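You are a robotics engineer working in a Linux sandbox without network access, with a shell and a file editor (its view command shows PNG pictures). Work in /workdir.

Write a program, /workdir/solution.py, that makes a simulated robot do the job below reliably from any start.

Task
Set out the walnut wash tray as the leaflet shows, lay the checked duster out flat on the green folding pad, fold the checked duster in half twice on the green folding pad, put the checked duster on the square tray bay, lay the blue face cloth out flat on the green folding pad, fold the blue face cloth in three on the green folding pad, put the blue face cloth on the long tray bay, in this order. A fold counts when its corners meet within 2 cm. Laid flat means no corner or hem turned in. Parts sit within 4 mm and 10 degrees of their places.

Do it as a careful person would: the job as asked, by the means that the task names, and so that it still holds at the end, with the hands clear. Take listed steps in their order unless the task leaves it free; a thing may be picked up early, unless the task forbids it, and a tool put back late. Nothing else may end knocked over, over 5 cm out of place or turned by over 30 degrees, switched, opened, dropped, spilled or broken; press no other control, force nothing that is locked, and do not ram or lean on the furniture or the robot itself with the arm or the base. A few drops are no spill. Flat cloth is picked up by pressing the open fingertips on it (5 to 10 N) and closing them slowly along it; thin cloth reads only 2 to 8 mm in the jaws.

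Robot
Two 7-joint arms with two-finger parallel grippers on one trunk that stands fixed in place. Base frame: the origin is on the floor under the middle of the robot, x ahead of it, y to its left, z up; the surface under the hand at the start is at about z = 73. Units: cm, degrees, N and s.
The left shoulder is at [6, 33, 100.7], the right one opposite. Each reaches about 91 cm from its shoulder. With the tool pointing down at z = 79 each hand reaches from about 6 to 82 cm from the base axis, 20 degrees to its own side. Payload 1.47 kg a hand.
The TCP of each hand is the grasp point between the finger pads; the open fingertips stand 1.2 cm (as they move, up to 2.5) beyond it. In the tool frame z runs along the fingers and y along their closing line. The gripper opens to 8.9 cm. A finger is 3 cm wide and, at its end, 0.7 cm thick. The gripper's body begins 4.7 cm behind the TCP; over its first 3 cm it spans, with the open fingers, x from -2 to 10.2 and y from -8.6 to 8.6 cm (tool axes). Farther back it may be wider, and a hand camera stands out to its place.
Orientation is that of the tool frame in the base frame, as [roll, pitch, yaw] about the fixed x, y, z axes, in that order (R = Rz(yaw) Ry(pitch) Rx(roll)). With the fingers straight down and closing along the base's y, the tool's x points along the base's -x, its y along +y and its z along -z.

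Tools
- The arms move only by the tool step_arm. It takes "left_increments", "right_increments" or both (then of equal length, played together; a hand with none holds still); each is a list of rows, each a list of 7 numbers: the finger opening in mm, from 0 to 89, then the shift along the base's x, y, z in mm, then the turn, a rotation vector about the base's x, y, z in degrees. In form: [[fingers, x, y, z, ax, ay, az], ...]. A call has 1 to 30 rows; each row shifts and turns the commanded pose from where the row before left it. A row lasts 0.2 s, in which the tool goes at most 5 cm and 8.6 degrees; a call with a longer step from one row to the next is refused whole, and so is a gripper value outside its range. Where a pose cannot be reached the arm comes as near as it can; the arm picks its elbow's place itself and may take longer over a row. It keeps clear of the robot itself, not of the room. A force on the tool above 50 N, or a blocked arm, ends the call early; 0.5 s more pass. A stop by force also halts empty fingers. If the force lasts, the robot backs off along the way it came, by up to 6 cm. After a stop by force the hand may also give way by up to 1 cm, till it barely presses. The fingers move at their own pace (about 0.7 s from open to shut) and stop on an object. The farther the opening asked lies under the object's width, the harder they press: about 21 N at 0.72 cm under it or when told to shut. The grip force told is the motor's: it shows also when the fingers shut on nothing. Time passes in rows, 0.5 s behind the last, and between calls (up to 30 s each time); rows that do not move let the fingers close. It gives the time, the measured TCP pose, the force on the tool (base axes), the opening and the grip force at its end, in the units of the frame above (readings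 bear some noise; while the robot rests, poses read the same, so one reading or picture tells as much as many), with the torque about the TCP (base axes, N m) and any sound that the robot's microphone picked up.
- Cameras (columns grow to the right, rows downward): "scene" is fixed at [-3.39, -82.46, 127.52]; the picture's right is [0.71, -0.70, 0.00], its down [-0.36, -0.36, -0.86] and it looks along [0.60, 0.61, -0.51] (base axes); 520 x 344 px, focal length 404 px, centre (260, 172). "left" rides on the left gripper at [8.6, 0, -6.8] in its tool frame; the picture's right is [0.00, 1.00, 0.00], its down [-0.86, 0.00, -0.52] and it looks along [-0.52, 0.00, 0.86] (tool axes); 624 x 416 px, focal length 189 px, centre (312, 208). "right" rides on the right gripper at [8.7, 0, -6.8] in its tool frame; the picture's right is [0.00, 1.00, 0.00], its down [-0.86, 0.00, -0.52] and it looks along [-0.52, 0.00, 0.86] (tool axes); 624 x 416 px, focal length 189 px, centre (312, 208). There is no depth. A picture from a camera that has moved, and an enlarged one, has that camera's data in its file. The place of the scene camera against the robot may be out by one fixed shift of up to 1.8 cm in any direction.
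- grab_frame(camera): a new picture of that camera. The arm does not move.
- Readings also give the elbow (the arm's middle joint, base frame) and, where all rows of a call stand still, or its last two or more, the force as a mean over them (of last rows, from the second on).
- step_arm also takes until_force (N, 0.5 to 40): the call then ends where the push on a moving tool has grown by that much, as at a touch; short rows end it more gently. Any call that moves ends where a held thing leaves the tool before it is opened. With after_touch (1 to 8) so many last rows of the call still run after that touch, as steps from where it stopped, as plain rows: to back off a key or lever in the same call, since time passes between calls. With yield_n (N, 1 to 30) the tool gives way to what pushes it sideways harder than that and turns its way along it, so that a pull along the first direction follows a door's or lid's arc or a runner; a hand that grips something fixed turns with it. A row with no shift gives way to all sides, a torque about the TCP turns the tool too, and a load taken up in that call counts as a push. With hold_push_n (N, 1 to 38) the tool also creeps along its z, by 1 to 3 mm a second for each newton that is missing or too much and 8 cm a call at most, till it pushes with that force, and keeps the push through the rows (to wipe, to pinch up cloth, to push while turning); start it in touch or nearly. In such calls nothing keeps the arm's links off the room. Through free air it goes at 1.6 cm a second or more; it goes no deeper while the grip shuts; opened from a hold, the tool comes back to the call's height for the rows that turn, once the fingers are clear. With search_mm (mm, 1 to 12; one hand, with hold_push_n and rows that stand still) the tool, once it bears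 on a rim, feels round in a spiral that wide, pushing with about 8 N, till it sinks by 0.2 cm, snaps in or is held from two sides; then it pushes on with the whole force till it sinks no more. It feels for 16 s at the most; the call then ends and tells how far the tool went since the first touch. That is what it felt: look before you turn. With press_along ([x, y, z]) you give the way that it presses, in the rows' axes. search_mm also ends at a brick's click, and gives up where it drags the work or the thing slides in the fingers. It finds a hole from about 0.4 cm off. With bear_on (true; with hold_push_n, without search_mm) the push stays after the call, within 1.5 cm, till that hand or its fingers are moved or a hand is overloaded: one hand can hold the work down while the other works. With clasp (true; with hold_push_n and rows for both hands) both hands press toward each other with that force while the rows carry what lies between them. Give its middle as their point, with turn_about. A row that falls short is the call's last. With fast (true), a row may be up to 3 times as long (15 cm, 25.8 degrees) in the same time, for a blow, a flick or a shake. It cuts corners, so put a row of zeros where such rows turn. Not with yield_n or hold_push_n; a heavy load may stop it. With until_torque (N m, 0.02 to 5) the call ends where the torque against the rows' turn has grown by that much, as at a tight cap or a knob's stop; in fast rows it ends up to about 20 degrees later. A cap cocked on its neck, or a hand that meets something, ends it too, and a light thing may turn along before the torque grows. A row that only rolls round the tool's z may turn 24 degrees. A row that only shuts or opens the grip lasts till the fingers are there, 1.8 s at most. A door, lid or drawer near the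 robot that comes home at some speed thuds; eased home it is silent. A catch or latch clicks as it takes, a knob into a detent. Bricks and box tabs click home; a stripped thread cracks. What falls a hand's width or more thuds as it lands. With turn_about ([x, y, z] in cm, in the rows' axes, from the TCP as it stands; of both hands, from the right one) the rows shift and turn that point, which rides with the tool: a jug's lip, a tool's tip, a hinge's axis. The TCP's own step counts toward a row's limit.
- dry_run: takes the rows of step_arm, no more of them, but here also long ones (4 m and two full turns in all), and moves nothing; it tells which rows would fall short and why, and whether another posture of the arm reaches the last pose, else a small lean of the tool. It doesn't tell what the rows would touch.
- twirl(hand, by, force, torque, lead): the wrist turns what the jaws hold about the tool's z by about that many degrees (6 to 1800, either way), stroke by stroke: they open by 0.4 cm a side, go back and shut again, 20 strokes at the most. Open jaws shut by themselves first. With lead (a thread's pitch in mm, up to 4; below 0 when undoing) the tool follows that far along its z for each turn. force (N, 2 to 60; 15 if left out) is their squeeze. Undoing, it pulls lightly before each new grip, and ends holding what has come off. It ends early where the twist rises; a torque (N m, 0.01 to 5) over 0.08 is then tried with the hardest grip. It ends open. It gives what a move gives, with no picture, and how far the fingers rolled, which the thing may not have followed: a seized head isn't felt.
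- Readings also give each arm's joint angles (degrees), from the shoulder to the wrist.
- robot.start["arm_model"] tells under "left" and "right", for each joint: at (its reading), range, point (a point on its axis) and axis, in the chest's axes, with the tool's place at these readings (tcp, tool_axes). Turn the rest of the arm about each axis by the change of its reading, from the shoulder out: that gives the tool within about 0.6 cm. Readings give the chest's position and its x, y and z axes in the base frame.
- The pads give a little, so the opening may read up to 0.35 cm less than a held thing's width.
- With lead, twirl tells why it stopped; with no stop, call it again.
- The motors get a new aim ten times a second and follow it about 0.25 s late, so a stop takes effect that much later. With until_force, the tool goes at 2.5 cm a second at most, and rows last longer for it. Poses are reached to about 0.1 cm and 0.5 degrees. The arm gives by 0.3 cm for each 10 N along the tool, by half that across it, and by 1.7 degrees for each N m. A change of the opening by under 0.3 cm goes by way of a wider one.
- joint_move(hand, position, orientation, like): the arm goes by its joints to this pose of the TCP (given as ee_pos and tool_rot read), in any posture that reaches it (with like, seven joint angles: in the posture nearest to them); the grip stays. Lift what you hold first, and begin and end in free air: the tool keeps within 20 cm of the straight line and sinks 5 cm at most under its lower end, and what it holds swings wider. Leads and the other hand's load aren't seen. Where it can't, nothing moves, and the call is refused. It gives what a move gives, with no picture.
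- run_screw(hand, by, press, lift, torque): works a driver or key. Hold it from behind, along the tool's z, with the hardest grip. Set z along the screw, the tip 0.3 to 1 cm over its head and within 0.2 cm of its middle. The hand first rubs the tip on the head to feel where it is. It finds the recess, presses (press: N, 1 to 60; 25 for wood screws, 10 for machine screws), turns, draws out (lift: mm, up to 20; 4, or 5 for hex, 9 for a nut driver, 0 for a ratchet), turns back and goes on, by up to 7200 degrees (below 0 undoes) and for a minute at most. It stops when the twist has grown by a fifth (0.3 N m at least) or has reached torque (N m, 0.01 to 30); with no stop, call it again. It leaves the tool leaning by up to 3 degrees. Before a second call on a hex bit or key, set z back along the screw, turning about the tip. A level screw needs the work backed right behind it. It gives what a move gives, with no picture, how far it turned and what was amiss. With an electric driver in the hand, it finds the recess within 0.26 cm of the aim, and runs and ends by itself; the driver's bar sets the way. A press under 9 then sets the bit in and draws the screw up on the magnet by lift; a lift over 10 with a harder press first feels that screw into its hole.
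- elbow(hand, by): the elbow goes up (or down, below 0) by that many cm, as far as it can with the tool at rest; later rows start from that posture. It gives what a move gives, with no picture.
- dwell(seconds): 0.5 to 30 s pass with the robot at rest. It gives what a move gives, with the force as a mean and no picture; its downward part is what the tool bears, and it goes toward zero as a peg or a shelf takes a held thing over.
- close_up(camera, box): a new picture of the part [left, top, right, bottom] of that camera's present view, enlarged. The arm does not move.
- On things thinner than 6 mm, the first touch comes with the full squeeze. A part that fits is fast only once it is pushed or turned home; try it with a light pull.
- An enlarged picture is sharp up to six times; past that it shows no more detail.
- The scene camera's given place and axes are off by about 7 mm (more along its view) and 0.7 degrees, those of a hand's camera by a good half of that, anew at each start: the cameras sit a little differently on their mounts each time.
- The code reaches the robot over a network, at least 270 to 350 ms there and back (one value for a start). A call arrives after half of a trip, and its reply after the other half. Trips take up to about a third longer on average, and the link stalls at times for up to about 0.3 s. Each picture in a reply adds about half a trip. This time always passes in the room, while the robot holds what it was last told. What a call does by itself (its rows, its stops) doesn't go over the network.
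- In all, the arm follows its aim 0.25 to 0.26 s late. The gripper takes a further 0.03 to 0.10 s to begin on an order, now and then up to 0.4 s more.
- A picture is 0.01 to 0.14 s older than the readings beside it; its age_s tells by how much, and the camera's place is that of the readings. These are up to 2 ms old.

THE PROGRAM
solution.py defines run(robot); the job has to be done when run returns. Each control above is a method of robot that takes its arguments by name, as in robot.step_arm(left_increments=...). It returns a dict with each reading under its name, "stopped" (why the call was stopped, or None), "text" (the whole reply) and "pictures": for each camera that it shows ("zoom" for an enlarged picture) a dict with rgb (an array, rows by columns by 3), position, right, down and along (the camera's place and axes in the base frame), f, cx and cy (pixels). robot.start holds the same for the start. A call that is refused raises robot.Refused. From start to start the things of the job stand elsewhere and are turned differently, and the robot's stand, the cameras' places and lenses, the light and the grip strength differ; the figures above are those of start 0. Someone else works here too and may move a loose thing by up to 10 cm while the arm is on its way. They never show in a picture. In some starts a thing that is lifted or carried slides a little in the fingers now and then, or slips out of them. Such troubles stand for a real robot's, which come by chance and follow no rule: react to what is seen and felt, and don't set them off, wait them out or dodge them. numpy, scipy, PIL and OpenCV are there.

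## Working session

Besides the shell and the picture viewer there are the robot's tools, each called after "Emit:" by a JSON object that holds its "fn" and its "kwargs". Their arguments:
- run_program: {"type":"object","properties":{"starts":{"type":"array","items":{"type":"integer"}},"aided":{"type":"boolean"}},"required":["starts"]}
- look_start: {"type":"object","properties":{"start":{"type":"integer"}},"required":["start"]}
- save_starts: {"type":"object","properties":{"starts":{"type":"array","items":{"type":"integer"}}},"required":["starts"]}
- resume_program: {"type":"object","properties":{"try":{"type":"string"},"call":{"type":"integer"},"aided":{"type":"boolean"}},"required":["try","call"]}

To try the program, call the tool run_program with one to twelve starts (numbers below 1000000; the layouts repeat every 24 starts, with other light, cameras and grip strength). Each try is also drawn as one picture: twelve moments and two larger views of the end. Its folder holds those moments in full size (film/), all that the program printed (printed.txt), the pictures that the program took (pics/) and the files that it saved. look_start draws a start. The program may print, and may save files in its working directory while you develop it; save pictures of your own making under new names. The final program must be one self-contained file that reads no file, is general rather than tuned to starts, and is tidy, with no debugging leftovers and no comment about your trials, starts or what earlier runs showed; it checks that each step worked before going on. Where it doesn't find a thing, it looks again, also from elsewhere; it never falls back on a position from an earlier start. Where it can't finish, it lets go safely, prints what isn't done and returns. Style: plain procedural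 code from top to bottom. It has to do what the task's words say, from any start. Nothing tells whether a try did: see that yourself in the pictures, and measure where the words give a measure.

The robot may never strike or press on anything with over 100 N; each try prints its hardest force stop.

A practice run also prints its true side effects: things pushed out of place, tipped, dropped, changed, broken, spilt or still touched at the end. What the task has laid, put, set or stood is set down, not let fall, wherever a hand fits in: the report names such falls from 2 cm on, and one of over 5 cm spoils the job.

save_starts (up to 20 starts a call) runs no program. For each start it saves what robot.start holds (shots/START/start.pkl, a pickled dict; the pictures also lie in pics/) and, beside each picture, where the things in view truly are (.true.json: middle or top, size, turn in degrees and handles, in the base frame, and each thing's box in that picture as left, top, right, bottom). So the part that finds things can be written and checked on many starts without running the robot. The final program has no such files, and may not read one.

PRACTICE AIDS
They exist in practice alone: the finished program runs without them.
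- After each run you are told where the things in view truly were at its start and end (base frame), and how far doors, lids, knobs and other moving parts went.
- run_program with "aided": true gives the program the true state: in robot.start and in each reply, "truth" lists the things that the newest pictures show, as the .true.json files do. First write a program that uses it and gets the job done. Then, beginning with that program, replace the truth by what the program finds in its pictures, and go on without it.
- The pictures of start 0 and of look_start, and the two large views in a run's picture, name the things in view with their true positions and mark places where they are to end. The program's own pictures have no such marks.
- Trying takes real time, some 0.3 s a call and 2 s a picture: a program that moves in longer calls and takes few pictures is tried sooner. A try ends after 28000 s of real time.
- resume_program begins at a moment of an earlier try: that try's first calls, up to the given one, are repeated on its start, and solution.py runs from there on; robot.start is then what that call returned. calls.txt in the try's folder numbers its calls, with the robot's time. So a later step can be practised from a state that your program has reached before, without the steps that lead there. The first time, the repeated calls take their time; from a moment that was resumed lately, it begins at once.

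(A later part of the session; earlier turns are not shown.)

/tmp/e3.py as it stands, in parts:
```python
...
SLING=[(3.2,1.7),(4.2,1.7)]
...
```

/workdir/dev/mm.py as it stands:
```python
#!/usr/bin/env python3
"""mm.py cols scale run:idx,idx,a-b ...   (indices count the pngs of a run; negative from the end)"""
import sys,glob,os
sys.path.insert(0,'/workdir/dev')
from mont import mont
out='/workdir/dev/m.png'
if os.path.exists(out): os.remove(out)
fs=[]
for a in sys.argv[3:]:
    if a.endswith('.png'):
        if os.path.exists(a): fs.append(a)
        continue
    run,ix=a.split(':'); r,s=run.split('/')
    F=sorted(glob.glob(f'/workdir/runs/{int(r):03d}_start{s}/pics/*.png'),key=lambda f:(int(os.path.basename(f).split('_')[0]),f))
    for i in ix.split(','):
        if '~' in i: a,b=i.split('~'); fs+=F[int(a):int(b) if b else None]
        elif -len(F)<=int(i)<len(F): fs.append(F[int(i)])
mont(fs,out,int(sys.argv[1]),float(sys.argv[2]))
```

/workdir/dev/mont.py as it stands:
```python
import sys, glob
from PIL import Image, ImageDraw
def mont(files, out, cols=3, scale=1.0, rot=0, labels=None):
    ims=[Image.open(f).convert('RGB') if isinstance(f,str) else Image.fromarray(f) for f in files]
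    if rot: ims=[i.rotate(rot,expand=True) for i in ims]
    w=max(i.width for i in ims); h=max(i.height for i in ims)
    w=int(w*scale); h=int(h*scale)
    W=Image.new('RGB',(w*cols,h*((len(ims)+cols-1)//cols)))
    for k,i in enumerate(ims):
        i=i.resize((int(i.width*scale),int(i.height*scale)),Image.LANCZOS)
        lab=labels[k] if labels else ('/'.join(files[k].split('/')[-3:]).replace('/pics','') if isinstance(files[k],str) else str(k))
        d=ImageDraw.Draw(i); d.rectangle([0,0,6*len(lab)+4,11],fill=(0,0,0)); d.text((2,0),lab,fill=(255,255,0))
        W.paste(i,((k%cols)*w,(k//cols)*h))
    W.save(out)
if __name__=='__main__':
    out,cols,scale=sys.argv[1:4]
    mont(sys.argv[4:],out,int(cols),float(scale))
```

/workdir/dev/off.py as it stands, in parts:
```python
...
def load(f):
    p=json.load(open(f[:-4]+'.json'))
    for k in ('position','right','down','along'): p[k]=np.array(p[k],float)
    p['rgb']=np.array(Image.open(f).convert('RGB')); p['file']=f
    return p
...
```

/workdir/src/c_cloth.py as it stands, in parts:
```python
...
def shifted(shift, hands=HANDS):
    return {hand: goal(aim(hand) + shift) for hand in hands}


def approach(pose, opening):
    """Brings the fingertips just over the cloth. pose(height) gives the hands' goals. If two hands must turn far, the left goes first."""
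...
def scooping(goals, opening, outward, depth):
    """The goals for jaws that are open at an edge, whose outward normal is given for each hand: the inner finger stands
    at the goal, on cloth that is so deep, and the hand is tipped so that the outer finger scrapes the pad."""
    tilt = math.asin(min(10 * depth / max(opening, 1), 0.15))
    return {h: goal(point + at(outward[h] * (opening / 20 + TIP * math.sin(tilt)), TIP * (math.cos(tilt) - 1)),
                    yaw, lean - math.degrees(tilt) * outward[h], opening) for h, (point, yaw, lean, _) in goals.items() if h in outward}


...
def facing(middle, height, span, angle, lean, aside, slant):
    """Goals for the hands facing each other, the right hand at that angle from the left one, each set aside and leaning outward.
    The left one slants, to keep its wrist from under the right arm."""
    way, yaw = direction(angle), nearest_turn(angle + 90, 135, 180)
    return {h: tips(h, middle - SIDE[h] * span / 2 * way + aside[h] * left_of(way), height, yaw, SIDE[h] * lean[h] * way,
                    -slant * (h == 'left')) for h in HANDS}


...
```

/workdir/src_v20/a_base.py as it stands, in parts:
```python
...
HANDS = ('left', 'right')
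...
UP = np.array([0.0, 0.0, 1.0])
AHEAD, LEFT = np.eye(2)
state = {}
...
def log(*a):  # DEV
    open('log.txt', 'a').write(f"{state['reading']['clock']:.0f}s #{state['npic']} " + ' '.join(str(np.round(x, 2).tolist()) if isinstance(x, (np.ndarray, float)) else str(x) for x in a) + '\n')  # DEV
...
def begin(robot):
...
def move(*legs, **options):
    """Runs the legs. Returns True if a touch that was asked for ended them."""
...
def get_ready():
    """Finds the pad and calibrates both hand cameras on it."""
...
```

View /workdir/dev/m.png

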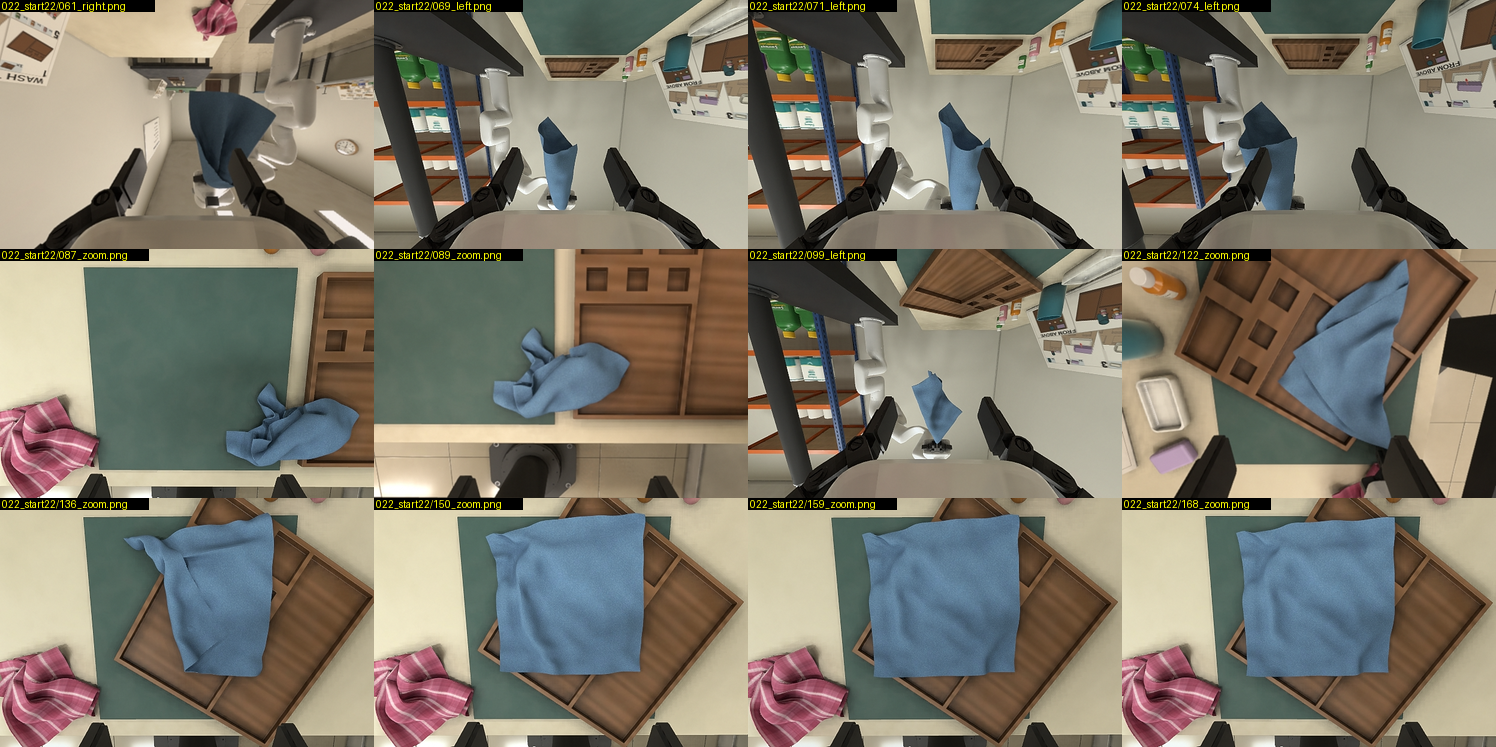

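```bash
cd /workdir && for s in 0 12 4 5 10 6 2 3 7 15 9; do echo "=== $s"; grep -A4 "SLING" runs/022_start$s/log.txt | grep -E "SLING|lifted|pinched|LOOK|TROUBLE" | cut -c1-170; done
```

```text
=== 0
524s #38 SLING (4.2, 1.7, False)
540s #38 [pinched] rt=1087 L[43.82, -3.1, 76.0] w0.69 R[61.59, -7.79, 75.97] w0.64
543s #41 [lifted] rt=1115 L[44.15, -3.13, 90.42] w0.42 R[60.27, -7.67, 90.13] w0.57
=== 12
271s #29 SLING (4.2, 1.7, True)
282s #29 [pinched] rt=627 L[39.82, 2.55, 75.95] w1.02 R[57.58, 3.04, 76.02] w0.64
286s #32 [lifted] rt=649 L[40.58, 2.71, 90.67] w0.99 R[56.23, 3.03, 90.28] w0.3
696s #66 SLING (3.2, 1.7, False)
709s #66 [pinched] rt=1943 L[45.22, 1.42, 76.34] w0.71 R[65.2, 0.69, 76.17] w0.76
713s #69 [lifted] rt=1968 L[46.24, 1.53, 90.28] w0.29 R[63.61, -0.26, 90.54] w0.24
740s #70 LOOK area 178 sides [23.9, 8.3, 21.9, 8.5] gaps [2.6, 2.2, 0.5, 0.1] mid [-0.4, -46.7] K [(11, -43, 99, 2.5), (3, -42, 123, 5.3), (-10, -41, 86, 1.2), (-12, -49,
=== 4
389s #39 SLING (3.2, 1.7, False)
402s #39 [pinched] rt=1015 L[29.35, 3.22, 75.9] w2.2 R[51.96, 3.66, 76.23] w0.78
407s #42 [lifted] rt=1046 L[34.05, 3.02, 91.11] w0.27 R[50.35, 3.64, 89.62] w0.28
432s #43 LOOK area 201 sides [6.6, 27.3, 9.9, 25.0] gaps [0.2, 1.9, 1.7, 0.9] mid [-1.0, -46.7] K [(12, -42, 138, 4.7), (10, -41, 130, 4.1), (-14, -45, 93, 1.2), (-14, -5
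=== 5
328s #31 SLING (4.2, 1.7, True)
341s #31 [pinched] rt=732 L[32.98, 2.81, 75.97] w1.25 R[51.94, 2.9, 76.22] w0.8
345s #34 [lifted] rt=759 L[33.84, 2.81, 90.55] w0.96 R[50.42, 2.97, 90.04] w0.37
597s #50 SLING (3.2, 1.7, False)
608s #50 TROUBLE stopped in row 13 (right hand): the force on the tool passed its limit at 52 N (the readings are from after the stop); the commanded pose is now the meas
=== 10
254s #26 SLING (3.2, 1.7, True)
265s #26 [pinched] rt=574 L[35.81, 2.58, 76.56] w0.33 R[56.2, 5.33, 76.74] w0.28
269s #29 [lifted] rt=594 L[36.33, 3.52, 90.38] w0.33 R[55.0, 4.2, 89.45] w0.28
468s #44 SLING (4.2, 1.7, False)
478s #44 [pinched] rt=1074 L[35.73, 3.93, 75.97] w1.22 R[53.3, 3.94, 76.0] w0.8
482s #47 [lifted] rt=1103 L[36.54, 3.99, 90.68] w1.22 R[51.97, 3.91, 90.17] w0.77
507s #48 LOOK area 219 sides [8.7, 24.9, 9.7, 22.9] gaps [0.0, 0.7, 0.4, 0.1] mid [-0.3, -45.2] K [(11, -40, 97, 1.3), (-12, -41, 86, 0.8), (-12, -50, 95, 0.7), (13, -49,
=== 6
286s #29 SLING (4.2, 1.7, True)
297s #29 [pinched] rt=666 L[31.23, -4.88, 75.92] w0.77 R[49.87, -3.51, 75.95] w1.27
300s #32 [lifted] rt=697 L[32.05, -4.73, 90.69] w0.77 R[48.02, -3.44, 90.06] w1.27
598s #54 SLING (3.2, 1.7, False)
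610s #54 [pinched] rt=1525 L[30.9, -4.02, 76.18] w0.33 R[51.0, -2.3, 76.04] w0.63
615s #57 [lifted] rt=1555 L[31.79, -3.93, 90.44] w0.33 R[49.32, -2.22, 90.16] w0.41
641s #58 LOOK area 179 sides [7.7, 22.6, 8.4, 23.2] gaps [0.0, 2.1, 0.2, 1.3] mid [-0.6, -45.5] K [(11, -41, 89, 2.4), (-12, -42, 83, 1.8), (-13, -47, 121, 2.2), (-9, -51
=== 2
278s #28 SLING (3.2, 1.7, True)
288s #28 [pinched] rt=609 L[31.78, 2.19, 76.27] w0.61 R[51.59, 4.15, 76.31] w0.61
292s #31 [lifted] rt=632 L[32.67, 2.56, 90.37] w0.24 R[49.92, 4.0, 89.87] w0.28
489s #46 SLING (4.2, 1.7, False)
499s #46 [pinched] rt=1143 L[32.89, 3.15, 75.97] w0.78 R[51.33, 4.29, 76.02] w0.37
503s #49 [lifted] rt=1171 L[33.93, 3.13, 90.64] w0.78 R[50.41, 3.85, 90.24] w0.37
528s #50 LOOK area 206 sides [8.3, 26.0, 8.0, 25.4] gaps [0.1, 0.9, 0.8, 0.5] mid [-0.0, -45.6] K [(13, -41, 111, 2.8), (11, -40, 118, 3.7), (-12, -42, 85, 0.9), (-13, -5
=== 3
306s #31 SLING (4.2, 1.7, True)
318s #31 [pinched] rt=692 L[33.34, -1.97, 76.25] w0.67 R[52.28, -5.02, 75.96] w0.66
322s #34 [lifted] rt=717 L[34.45, -1.61, 90.57] w0.18 R[50.72, -5.16, 90.28] w0.36
=== 7
374s #33 SLING (4.2, 1.7, False)
384s #33 [pinched] rt=820 L[39.47, 1.83, 75.92] w0.87 R[57.02, 1.57, 75.96] w0.41
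388s #36 [lifted] rt=842 L[40.46, 1.97, 90.56] w0.84 R[56.05, 1.64, 90.25] w0.39
412s #37 LOOK area 218 sides [9.6, 25.8, 8.7, 23.1] gaps [0.3, 0.9, 1.0, 0.1] mid [-0.4, -45.7] K [(11, -40, 87, 0.7), (-12, -42, 101, 1.9), (-13, -51, 88, 0.6), (12, -48
=== 15
423s #45 SLING (4.2, 1.7, False)
434s #45 [pinched] rt=1216 L[44.73, 4.54, 76.04] w0.82 R[62.45, 4.82, 76.04] w0.77
439s #48 [lifted] rt=1247 L[45.68, 4.77, 90.5] w0.73 R[61.08, 3.89, 90.6] w0.73
464s #49 LOOK area 196 sides [25.2, 8.0, 22.0, 9.4] gaps [2.4, 1.0, 0.3, 0.2] mid [-0.6, -45.1] K [(11, -40, 80, 2.3), (-11, -40, 87, 1.1), (-13, -48, 87, 2.1), (12, -48,
=== 9
214s #25 SLING (4.2, 1.7, True)
227s #25 [pinched] rt=530 L[31.43, -2.4, 76.0] w1.13 R[49.07, -5.17, 75.94] w1.1
231s #28 [lifted] rt=551 L[32.12, -2.63, 90.65] w1.1 R[48.13, -5.19, 90.4] w1.1
513s #49 SLING (3.2, 1.7, False)
525s #49 [pinched] rt=1425 L[32.23, -3.85, 76.64] w0.28 R[52.61, -3.94, 76.11] w0.67
528s #52 [lifted] rt=1451 L[32.81, -2.65, 90.26] w0.28 R[51.2, -4.11, 90.15] w0.27
555s #53 LOOK area 208 sides [7.7, 23.1, 10.9, 25.3] gaps [0.4, 1.4, 1.8, 1.5] mid [-0.6, -45.8] K [(13, -41, 80, 1.4), (-12, -43, 102, 1.9), (-12, -49, 98, 2.7), (11, -4
```

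```bash
cd /workdir && cat > dev/sl.py <<'E'
"""sl.py run bite starts..: mm args of lifted slings"""
import sys,re
run,bite=sys.argv[1:3]
for s in sys.argv[3:]:
    T=open(f'/workdir/runs/{int(run):03d}_start{s}/log.txt').read()
    for m in re.finditer(r'SLING \(([\d.]+),[^\n]*\n(?:(?!SLING).*\n){1,4}?\d+s #(\d+) \[lifted\]',T):
        if m.group(1)==bite: print(f'{run}/{s}:{int(m.group(2))-1}',end=' ')
E
python3 dev/mm.py 4 0.72 $(python3 dev/sl.py 22 4.2 0 12 4 5 10 6 2 3 7 15 9) && cp dev/m.png dev/m1.png; python3 dev/mm.py 4 0.72 $(python3 dev/sl.py 22 3.2 0 12 4 5 10 6 2 3 7 15 9) && cp dev/m.png dev/m2.png
```

```text
(no output)
```

View /workdir/dev/m1.png

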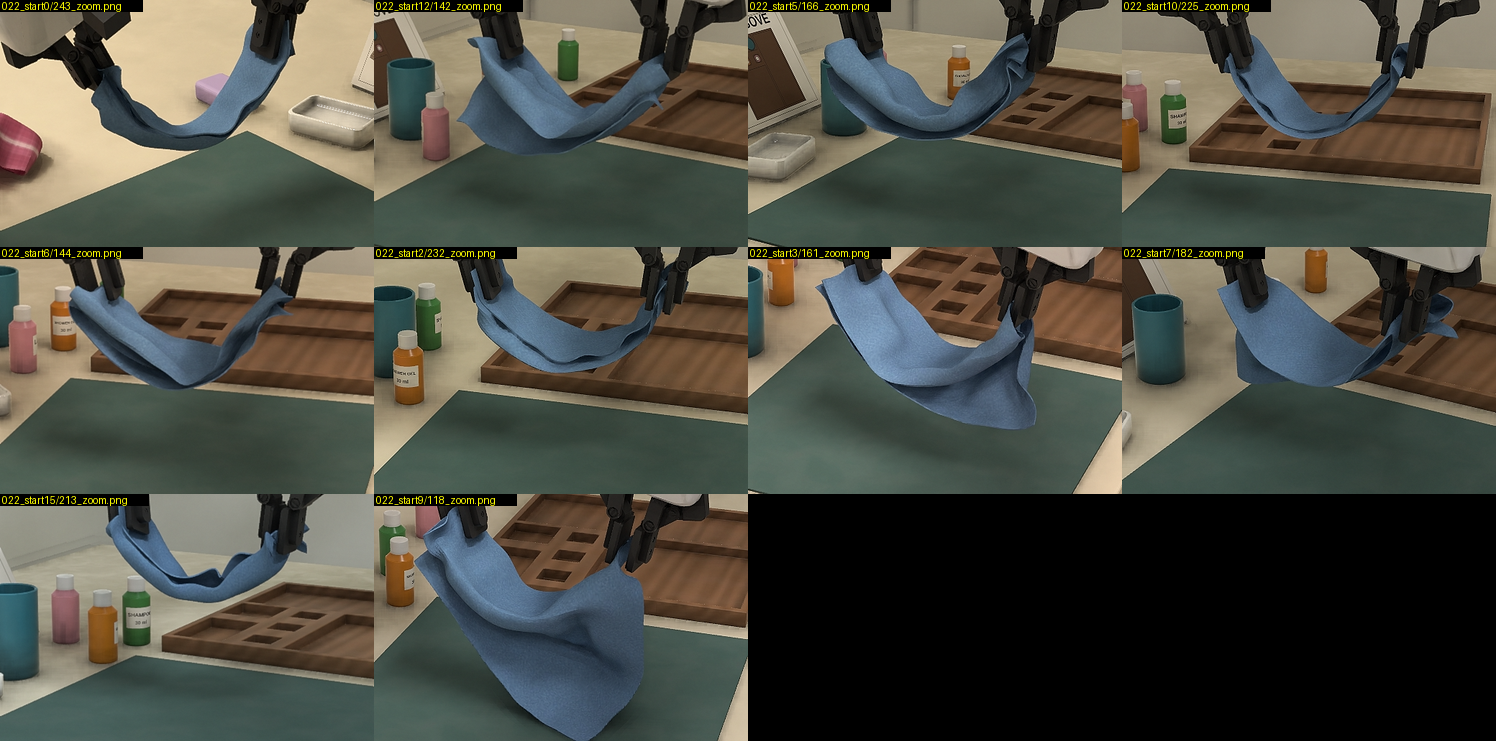

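View /workdir/dev/m2.png

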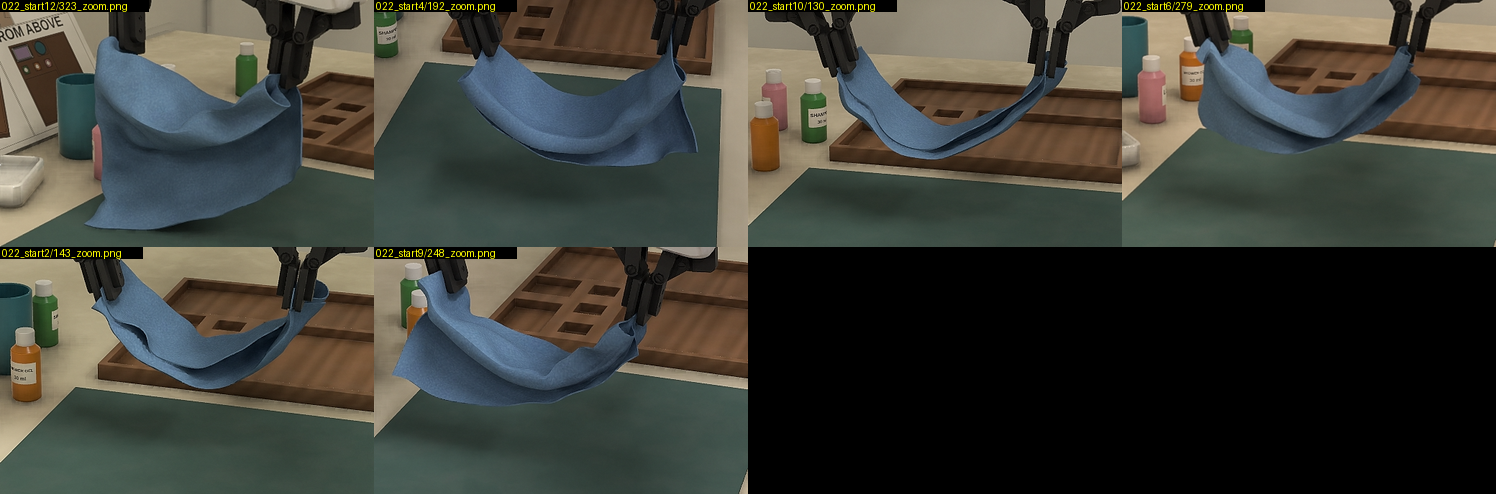

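```bash
cd /workdir && python3 dev/mm.py 6 0.48 $(for s in 0 12 4 10 6 2 7 15 9; do echo 22/$s:-2,-1; done)
```

```text
(no output)
```

View /workdir/dev/m.png

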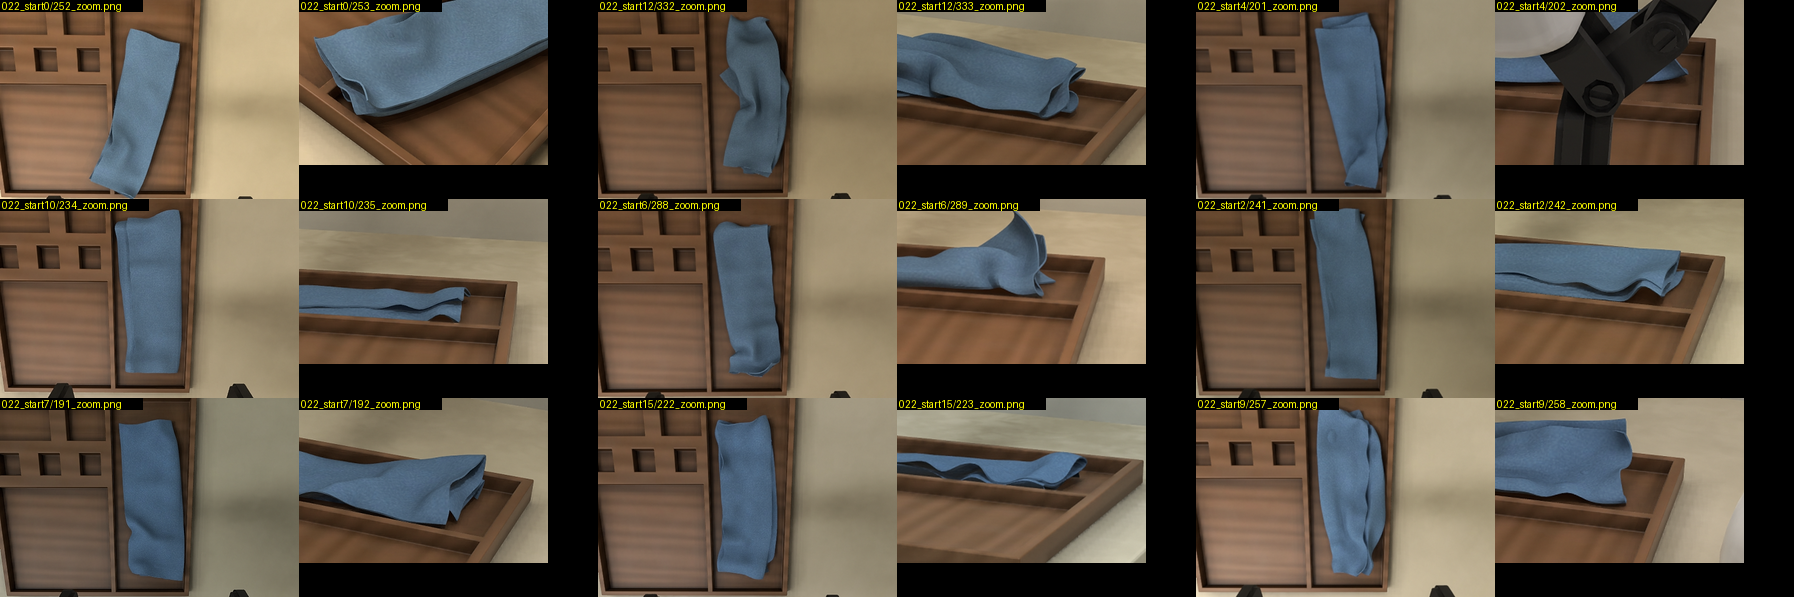

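```bash
cd /workdir && python3 dev/mm.py 4 0.72 22/12:29,30 22/3:31,32 22/7:33,34 22/9:25,26 22/10:44,45 22/6:29,30; python3 - <<'E'
import pickle,re
for s,t in ((12,282),(3,318),(7,384),(9,227),(10,478),(6,297),(2,499),(5,341),(15,434),(12,709),(4,402),(6,610),(9,525),(10,265),(2,288)):
    R=pickle.load(open(f'/workdir/runs/022_start{s}/log.pkl','rb'))
    r=min((r for r in R if 'left_ee_pos' in r),key=lambda r:abs(r['clock']-t+0.3))
    print(s,round(r['clock']),*[(r[h+'_wrist_force'],r[h+'_wrist_torque'],r[h+'_ee_pos'][2],r[h+'_width']) for h in('left','right')])
E
```

```text
12 282 ([-3.0, 1.5, 5.2], [0.01, 0.05, 0.01], 75.95, 1.02) ([3.8, 0.0, 6.9], [-0.05, -0.06, 0.01], 76.02, 0.64)
3 318 ([-4.5, -0.3, 6.9], [-0.05, 0.08, -0.05], 76.25, 0.67) ([4.2, -1.6, 6.4], [0.0, -0.08, -0.02], 75.96, 0.66)
7 384 ([-4.4, 0.4, 6.5], [-0.05, 0.05, -0.04], 75.92, 0.87) ([4.5, 0.1, 5.4], [-0.06, -0.09, 0.02], 75.96, 0.41)
9 227 ([-3.3, 0.8, 6.9], [0.04, 0.02, 0.0], 76.0, 1.13) ([4.0, -2.2, 5.6], [0.0, -0.09, -0.02], 75.94, 1.1)
10 478 ([-2.8, 0.3, 4.0], [0.0, 0.01, -0.05], 75.97, 1.22) ([2.8, 0.0, 5.9], [0.0, -0.01, -0.04], 76.0, 0.8)
6 297 ([-4.5, 0.0, 5.6], [0.03, 0.01, 0.02], 75.92, 0.77) ([4.6, -0.1, 6.2], [-0.08, -0.15, 0.04], 75.95, 1.27)
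2 499 ([-3.1, 0.3, 6.5], [-0.01, 0.04, 0.02], 75.97, 0.78) ([1.6, 2.1, 6.7], [0.07, 0.05, -0.02], 76.02, 0.37)
5 341 ([-2.8, -0.8, 3.6], [0.05, 0.1, 0.03], 75.97, 1.25) ([4.1, -2.2, 7.1], [-0.03, -0.08, -0.02], 76.22, 0.8)
15 434 ([-3.9, 0.4, 6.7], [-0.04, 0.04, -0.02], 76.04, 0.82) ([3.1, 0.8, 5.3], [0.06, -0.12, -0.01], 76.04, 0.77)
12 709 ([-4.6, -0.8, 7.3], [0.09, 0.07, 0.04], 76.34, 0.71) ([4.3, 0.5, 6.8], [-0.05, -0.09, 0.03], 76.17, 0.76)
4 402 ([-31.1, 1.1, 3.6], [0.04, 0.11, 0.05], 75.9, 2.2) ([4.4, 0.3, 7.6], [-0.01, -0.09, -0.04], 76.23, 0.78)
6 610 ([0.0, -1.8, 2.7], [0.0, 0.0, -0.03], 76.18, 0.33) ([4.6, 0.0, 4.3], [-0.02, -0.07, 0.03], 76.04, 0.63)
9 525 ([0.0, -4.9, 9.0], [-0.06, -0.05, -0.07], 76.64, 0.28) ([3.0, 0.8, 6.2], [-0.01, -0.07, 0.03], 76.11, 0.67)
10 265 ([0.0, -3.9, 7.2], [-0.08, 0.04, -0.01], 76.56, 0.33) ([0.0, 3.8, 15.3], [0.01, 0.11, -0.01], 76.74, 0.28)
2 288 ([-4.1, -1.0, 5.8], [-0.02, 0.07, -0.03], 76.27, 0.61) ([4.3, 0.8, 8.0], [-0.04, -0.09, 0.02], 76.31, 0.61)
```

View /workdir/dev/m.png

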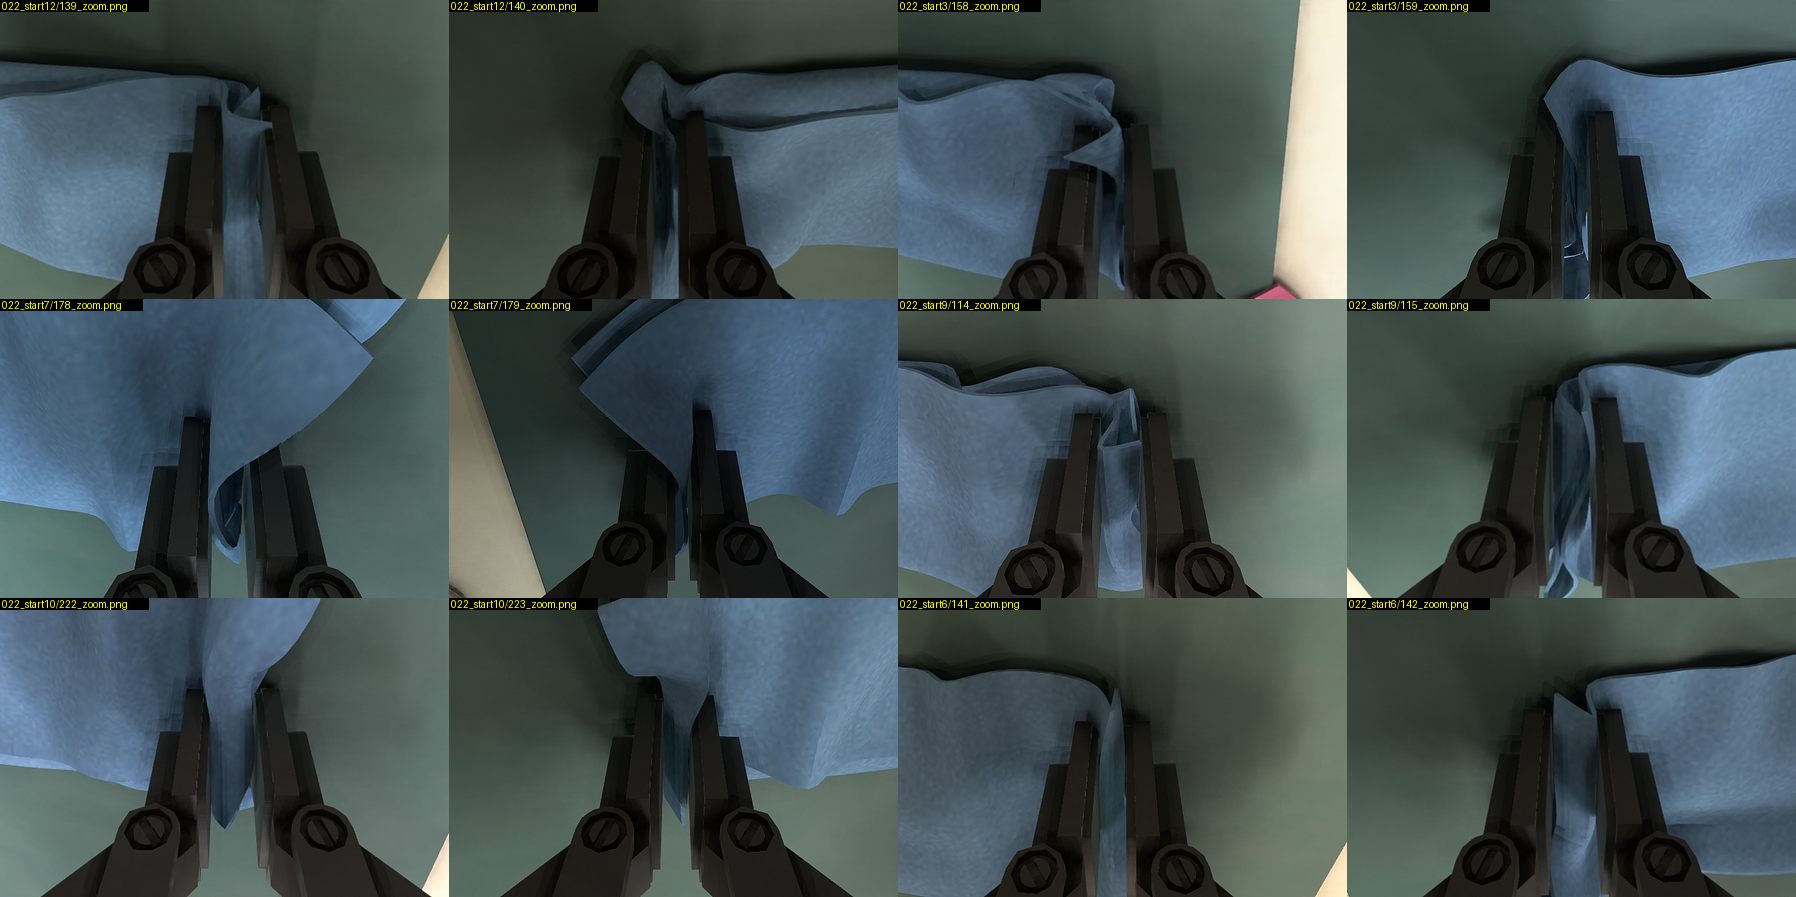

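```bash
cd /workdir && cat dev/ed.py && sed -n 1,80p dev/mock.py && cat > src/x_exp10.py <<'E'
def run(robot):
    begin(robot); log('wall',time.time())
    state['pad']=np.array([45.,0.,0.])
    get_ready()
    p=state['pad'][:2]
    state['flip']={h:0 for h in HANDS}
    pose=lambda height: facing(p,height,17,0,dict.fromkeys(HANDS,0),dict.fromkeys(HANDS,0),0)
    out={'left':-AHEAD,'right':AHEAD}
    approach(lambda height: scooping(pose(height),57,out,0),57)
    for gap in (57,30,0):
      for depth in (-0.2,0,0.2,0.4):
        move(scooping(pose(0.7),gap,out,depth))
        for push in (7,14):
            move({**shifted(0),'rows':6},hold_push_n=push); r=state['reading']
            log(gap,depth,push,*[(r[h+'_ee_pos'][2],r[h+'_wrist_force'],r[h+'_wrist_torque'][1],r[h+'_tool_rot']) for h in HANDS])
    move(shifted(10*UP)); log('wall',time.time())
E
cat src/a_base.py src/b_tray.py src/c_cloth.py src/x_exp10.py > solution.py
```

```text
class Ed:
    def __init__(s,p): s.p='/workdir/src/'+p; s.s=open(s.p).read()
    def rep(s,a,b):
        assert s.s.count(a)==1,(a,s.s.count(a)); s.s=s.s.replace(a,b)
    def fn(s,name,new):
        """replace a whole top-level function"""
        i=s.s.index('def '+name+'('); j=s.s.find('\n\n\n',i); j=len(s.s.rstrip('\n')) if j<0 else j
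        if new: s.s=s.s[:i]+new.strip('\n')+s.s[j:]
        else: s.s=s.s[:i]+s.s[j+3:]
    def save(s): open(s.p,'w').write(s.s)
import sys,pickle,numpy as np,os,traceback
sys.path.insert(0,'/workdir'); os.chdir('/tmp')
import solution as s
from scipy.spatial.transform import Rotation as R
s.log=lambda *a:print("   ",*a) if "short of" in str(a[0]) and a[1] else 0; s.tell=lambda *a:0; s.tidy_posture=lambda *a:0; s.peek=s.view=lambda *a:0
class Robot:
    class Refused(Exception): pass
    def __init__(r):
        r.start=pickle.load(open('/workdir/shots/0/start.pkl','rb')); r.r={k:v for k,v in r.start.items() if k not in('pictures','truth')}; r.notes={}; r.t=0
    def note(r,k,v,worst=max):
        key=(r.tag,k); r.notes[key]=worst(r.notes.get(key,v),v)
    def step_arm(r,left_increments=None,right_increments=None,**o):
        rows={'left':left_increments,'right':right_increments}; n=len(left_increments or right_increments); assert 0<n<=30
        r.r=dict(r.r)
        for i in range(n):
            F={}
            for h in s.HANDS:
                if rows[h]:
                    w=np.array(rows[h][i]); assert np.isfinite(w).all() and np.linalg.norm(w[1:4])<=(150 if o.get('fast') else 50) and np.linalg.norm(w[4:])<=8.6
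                    r.r[h+'_ee_pos']=(np.array(r.r[h+'_ee_pos'])+w[1:4]/10).tolist()
                    r.r[h+'_tool_rot']=(R.from_rotvec(w[4:],degrees=True)*R.from_euler('xyz',r.r[h+'_tool_rot'],degrees=True)).as_euler('xyz',degrees=True).tolist()
                    r.r[h+'_width']=max(w[0]/10,0.2)
                M=R.from_euler('xyz',r.r[h+'_tool_rot'],degrees=True).as_matrix(); p=np.array(r.r[h+'_ee_pos']); F[h]=p,M
                f=M[:,2]; lean=s.unit(f[:2])*np.degrees(np.arccos(min(1,-f[2]))); T=R.from_rotvec([-lean[1],lean[0],0],degrees=True).as_matrix()@M@s.FINGERS_DOWN
                att=np.r_[s.nearest_turn(s.heading(T[:,0]),s.state['attitude'][h][0],360),lean]
                st=s.stretch(h,p,att)
                if st>63.2: r.note(h[0]+'far',round(st,1))
                if st<18.3: r.note(h[0]+'near',round(st,1),min)
                d=abs(s.nearest_turn(att[0]-s.bearing(h,p)-180,0,360))
                if d>170: r.note(h[0]+'wrist',round(d))
                if r.pts is not None:
                    c=s.clearance(p,att,r.r[h+'_width'],r.pts)
                    if c<1.0: r.note(h[0]+'clear',round(c,1),min)
                low=min((p+M@[x,y,z])[2] for x,y,z in ((11,2.5,-6.6),(11,-2.5,-6.6),(-6,2,-8.3),(-6,-2,-8.3),(0,6.5,-3.7),(0,-6.5,-3.7)))
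                if low<74.7: r.note(h[0]+'low',round(low,1),min)
                if np.linalg.norm(lean)>48 and p[2]<80: r.note(h[0]+'lean',round(np.linalg.norm(lean)))
                F[h]=p,M,att
            pl,Ml,_=F['left']; G=np.array([pl+Ml@[x,y,z] for x,y,z in [(x,y,z) for x in(-6,0,11) for y in(-2,2) for z in(-8.3,-12)]+[(x,y,z) for x in(-3.3,3.3) for y in(-5.3,0,5.3) for z in (-4.7,-12,-20)]])
            c=s.clearance(F['right'][0],F['right'][2],r.r['right_width'],G)
            if c<2.5: r.note('hands',(round(float(c),1),F['left'][0].round().tolist(),F['left'][2].round().tolist(),F['right'][0].round().tolist(),F['right'][2].round().tolist()),min)
        r.t+=0.2*n+0.9
        return dict(r.r,text='ok',stopped=None,pictures={})
def rect(c,a,b,turn=0):
    return s.placed(np.r_[c,turn],s.rectangle(-a/2,a/2,-b/2,b/2,0.1)[0])
for P in ((50.5,-11.5),(45.5,-6.5),(40.5,-6.5),(50.5,-1.5),(40.5,8.5),(45.5,3.5),(50.5,8.5)):
    r=Robot(); r.tag='start'; r.pts=None; s.begin(r); P=np.array(P); S=s.state
    S.update(pad=np.r_[P,0],tray=np.r_[P+[0,-36],0],heaps=[],leaflet=np.array([P+[31,-25],P+[31,20]]),flip={'left':0,'right':0})
    S['parts']={k:np.r_[P+[0,-36]+v.place,90] for k,v in s.PARTS.items()}
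    s.move({h:s.park(h) for h in s.HANDS}); r.notes={}; r.pts=s.obstacles('tray'); W=s.work_place(); D,B=s.DUSTER,s.FACE_CLOTH
    s.close_up=lambda *a:None; s.picture=lambda h:None
    def low(h,c,d):
        top=s.place(s.OTHER[h]); s.move({h:s.goal(top+[0,8*s.SIDE[h],-33],s.OUTWARD[h],s.inward(h,70),0)}); return 36
    s.take_lowest_point=low
    def do(tag,f,*a):
        o=s.outline; s.outline=lambda *a:None; s.look_at(D,P); s.outline=o
        r.tag=tag; t=r.t
        try: f(*a)
        except Exception: print(tag,traceback.format_exc()[-400:])
        r.tag='look'; s.move({h:s.goal(s.at(s.place(h),max(s.place(h)[2],84))) for h in s.HANDS})
    e=np.array([max(P[0]-12,33),P[1]]); tri=np.array([e+[0,-18],e+[18,0],e+[0,18]])
    s.outline=lambda *a: np.vstack([np.linspace(p,q,int(10*s.norm(q-p)),endpoint=False) for p,q in zip(tri,np.roll(tri,-1,0))])
    do('heap',s.lay_from_heap,D,rect(P+[-8,26],14,15,20))
    for k in range(4):
        L=rect(W,27,27,8); do('relay%d'%k,s.lay_again,D,L,*s.hems(s.quadrangle(L))[k],(1,-1)[k//2])
    for k in(1,-1): do('drag%d'%k,s.draw_smooth,D,rect(W-[3*k,0],27,27,3),k*s.AHEAD)
    S.update(zflip=180)
    s.cloth_end=lambda h,c,start,ahead:start+9*ahead
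    do('book',s.fold_in_four,D,rect(W,28,28,3))
    for k,v in enumerate(((2.5,0.5,0),(3.0,0.7,0))):
        S['sled']=v; do('sled%d'%k,s.draw_into_square_bay,D,rect(np.array([max(P[0]-4,42)-1,P[1]+2]),14,14))
    do('Z',s.fold_in_three,B,rect(W,26,26,3))
    S['sling']=(4.2,1.7,0); do('slingS',s.sling_into_long_bay,B,rect(W+[2,5.5*(1 if P[1]<0 else -1)],25,8)); S['sling']=(3.2,1.7,0)
    do('slingL',s.sling_into_long_bay,B,rect(W+[2,5.5*(1 if P[1]<0 else -1)],25,8))
    for k,L in enumerate((rect(P+[-6.2,-29.7],14,14),rect(P+[0,-45],25,8))): do('redo%d'%k,s.pick_up_heap,L)
    do('anyhow',s.put_down_anyhow)
    T={}
    for (t,k),v in r.notes.items(): T.setdefault(t,[]).append(f'{k}={v}')
    for t,v in T.items(): print('  ',t,*v)
```

Emit:
{"fn": "run_program", "kwargs": {"starts": [7], "aided": true}}

```text
start 7: the program crashed; ended at 104 s after 47 calls; force stops 0; side effects: none; picture: runs/023_start7/film.png
truly, at the start (base frame, cm): white soap dish middle [70.5, 9.1, 74.2], turned 20.0 degrees; lilac guest soap middle [72.4, 22.7, 74.2], turned -38.0 degrees; teal tooth mug middle [72.5, -7.2, 77.2], turned -80.0 degrees; green shampoo bottle middle [67.2, -22.6, 76.6], turned -173.0 degrees; orange shower gel bottle middle [70.0, -39.1, 76.6], turned -28.0 degrees; pink lotion bottle middle [66.6, -16.7, 76.6], turned 102.0 degrees; checked duster middle [37.4, 34.1, 74.8]; green folding pad top [45.5, 3.5, 73.3], turned 90.0 degrees; square tray bay top [39.3, -26.2, 73.6], turned 90.0 degrees; blue face cloth middle [57.0, 33.1, 75.1]; long tray bay top [45.5, -41.6, 73.6], turned 90.0 degrees; walnut wash tray middle [45.5, -32.5, 73.9], turned -90.0 degrees
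truly, at the end (base frame, cm): white soap dish middle [70.5, 9.1, 74.2], turned 20.0 degrees; lilac guest soap middle [72.4, 22.7, 74.2], turned -38.0 degrees; teal tooth mug middle [72.5, -7.2, 77.2], turned -80.0 degrees; green shampoo bottle middle [67.2, -22.6, 76.6], turned -173.0 degrees; orange shower gel bottle middle [70.0, -39.1, 76.6], turned -28.0 degrees; pink lotion bottle middle [66.6, -16.7, 76.6], turned 102.0 degrees; checked duster middle [37.4, 34.1, 74.8]; green folding pad top [45.5, 3.5, 73.3], turned 90.0 degrees; square tray bay top [39.3, -26.2, 73.6], turned 90.0 degrees; blue face cloth middle [57.0, 33.1, 75.1]; wash tray leaflet middle [87.9, 0.0, 86.3], turned -90.0 degrees; walnut wash tray middle [45.5, -32.5, 73.9], turned -90.0 degrees
Traceback (most recent call last):
  File "solution.py", line 1725, in run
    move(scooping(pose(0.7),gap,out,depth))
         ~~~~~~~~^^^^^^^^^^^^^^^^^^^^^^^^^
  File "solution.py", line 1204, in scooping
    tilt = math.asin(min(10 * depth / max(opening, 1), 0.15))
ValueError: math domain error
```

Emit:
{"fn": "run_program", "kwargs": {"starts": [10], "aided": true}}

```text
start 10: the program crashed; ended at 106 s after 46 calls; force stops 0; side effects: none; picture: runs/024_start10/film.png
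truly, at the start (base frame, cm): white soap dish middle [69.2, 15.5, 74.2], turned -91.0 degrees; lilac guest soap middle [68.0, 28.4, 74.2], turned -153.0 degrees; teal tooth mug middle [68.7, 5.6, 77.2], turned -169.0 degrees; green shampoo bottle middle [65.4, -18.7, 76.6], turned -118.0 degrees; orange shower gel bottle middle [67.2, -8.0, 76.6], turned 25.0 degrees; pink lotion bottle middle [71.5, -22.2, 76.6], turned 118.0 degrees; checked duster middle [33.9, 35.1, 75.4]; green folding pad top [45.5, 8.5, 73.3], turned 90.0 degrees; square tray bay top [39.3, -21.2, 73.6], turned 90.0 degrees; blue face cloth middle [57.3, 44.7, 75.0]; long tray bay top [45.5, -36.6, 73.6], turned 90.0 degrees; walnut wash tray middle [45.5, -27.5, 73.9], turned -90.0 degrees; wash tray leaflet middle [85.9, 3.7, 86.3], turned -88.0 degrees
truly, at the end (base frame, cm): white soap dish middle [69.2, 15.5, 74.2], turned -91.0 degrees; lilac guest soap middle [68.0, 28.4, 74.2], turned -153.0 degrees; teal tooth mug middle [68.7, 5.6, 77.2], turned -169.0 degrees; green shampoo bottle middle [65.4, -18.7, 76.6], turned -118.0 degrees; orange shower gel bottle middle [67.2, -8.0, 76.6], turned 25.0 degrees; pink lotion bottle middle [71.5, -22.2, 76.6], turned 118.0 degrees; checked duster middle [33.9, 35.1, 75.4]; green folding pad top [45.5, 8.5, 73.3], turned 90.0 degrees; square tray bay top [39.3, -21.2, 73.6], turned 90.0 degrees; blue face cloth middle [57.3, 44.7, 75.0]; long tray bay top [45.5, -36.6, 73.6], turned 90.0 degrees; wash tray leaflet middle [85.9, 3.7, 86.3], turned -88.0 degrees; walnut wash tray middle [45.5, -27.5, 73.9], turned -90.0 degrees
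Traceback (most recent call last):
  File "solution.py", line 1725, in run
    move(scooping(pose(0.7),gap,out,depth))
         ~~~~~~~~^^^^^^^^^^^^^^^^^^^^^^^^^
  File "solution.py", line 1204, in scooping
    tilt = math.asin(min(10 * depth / max(opening, 1), 0.15))
ValueError: math domain error
```

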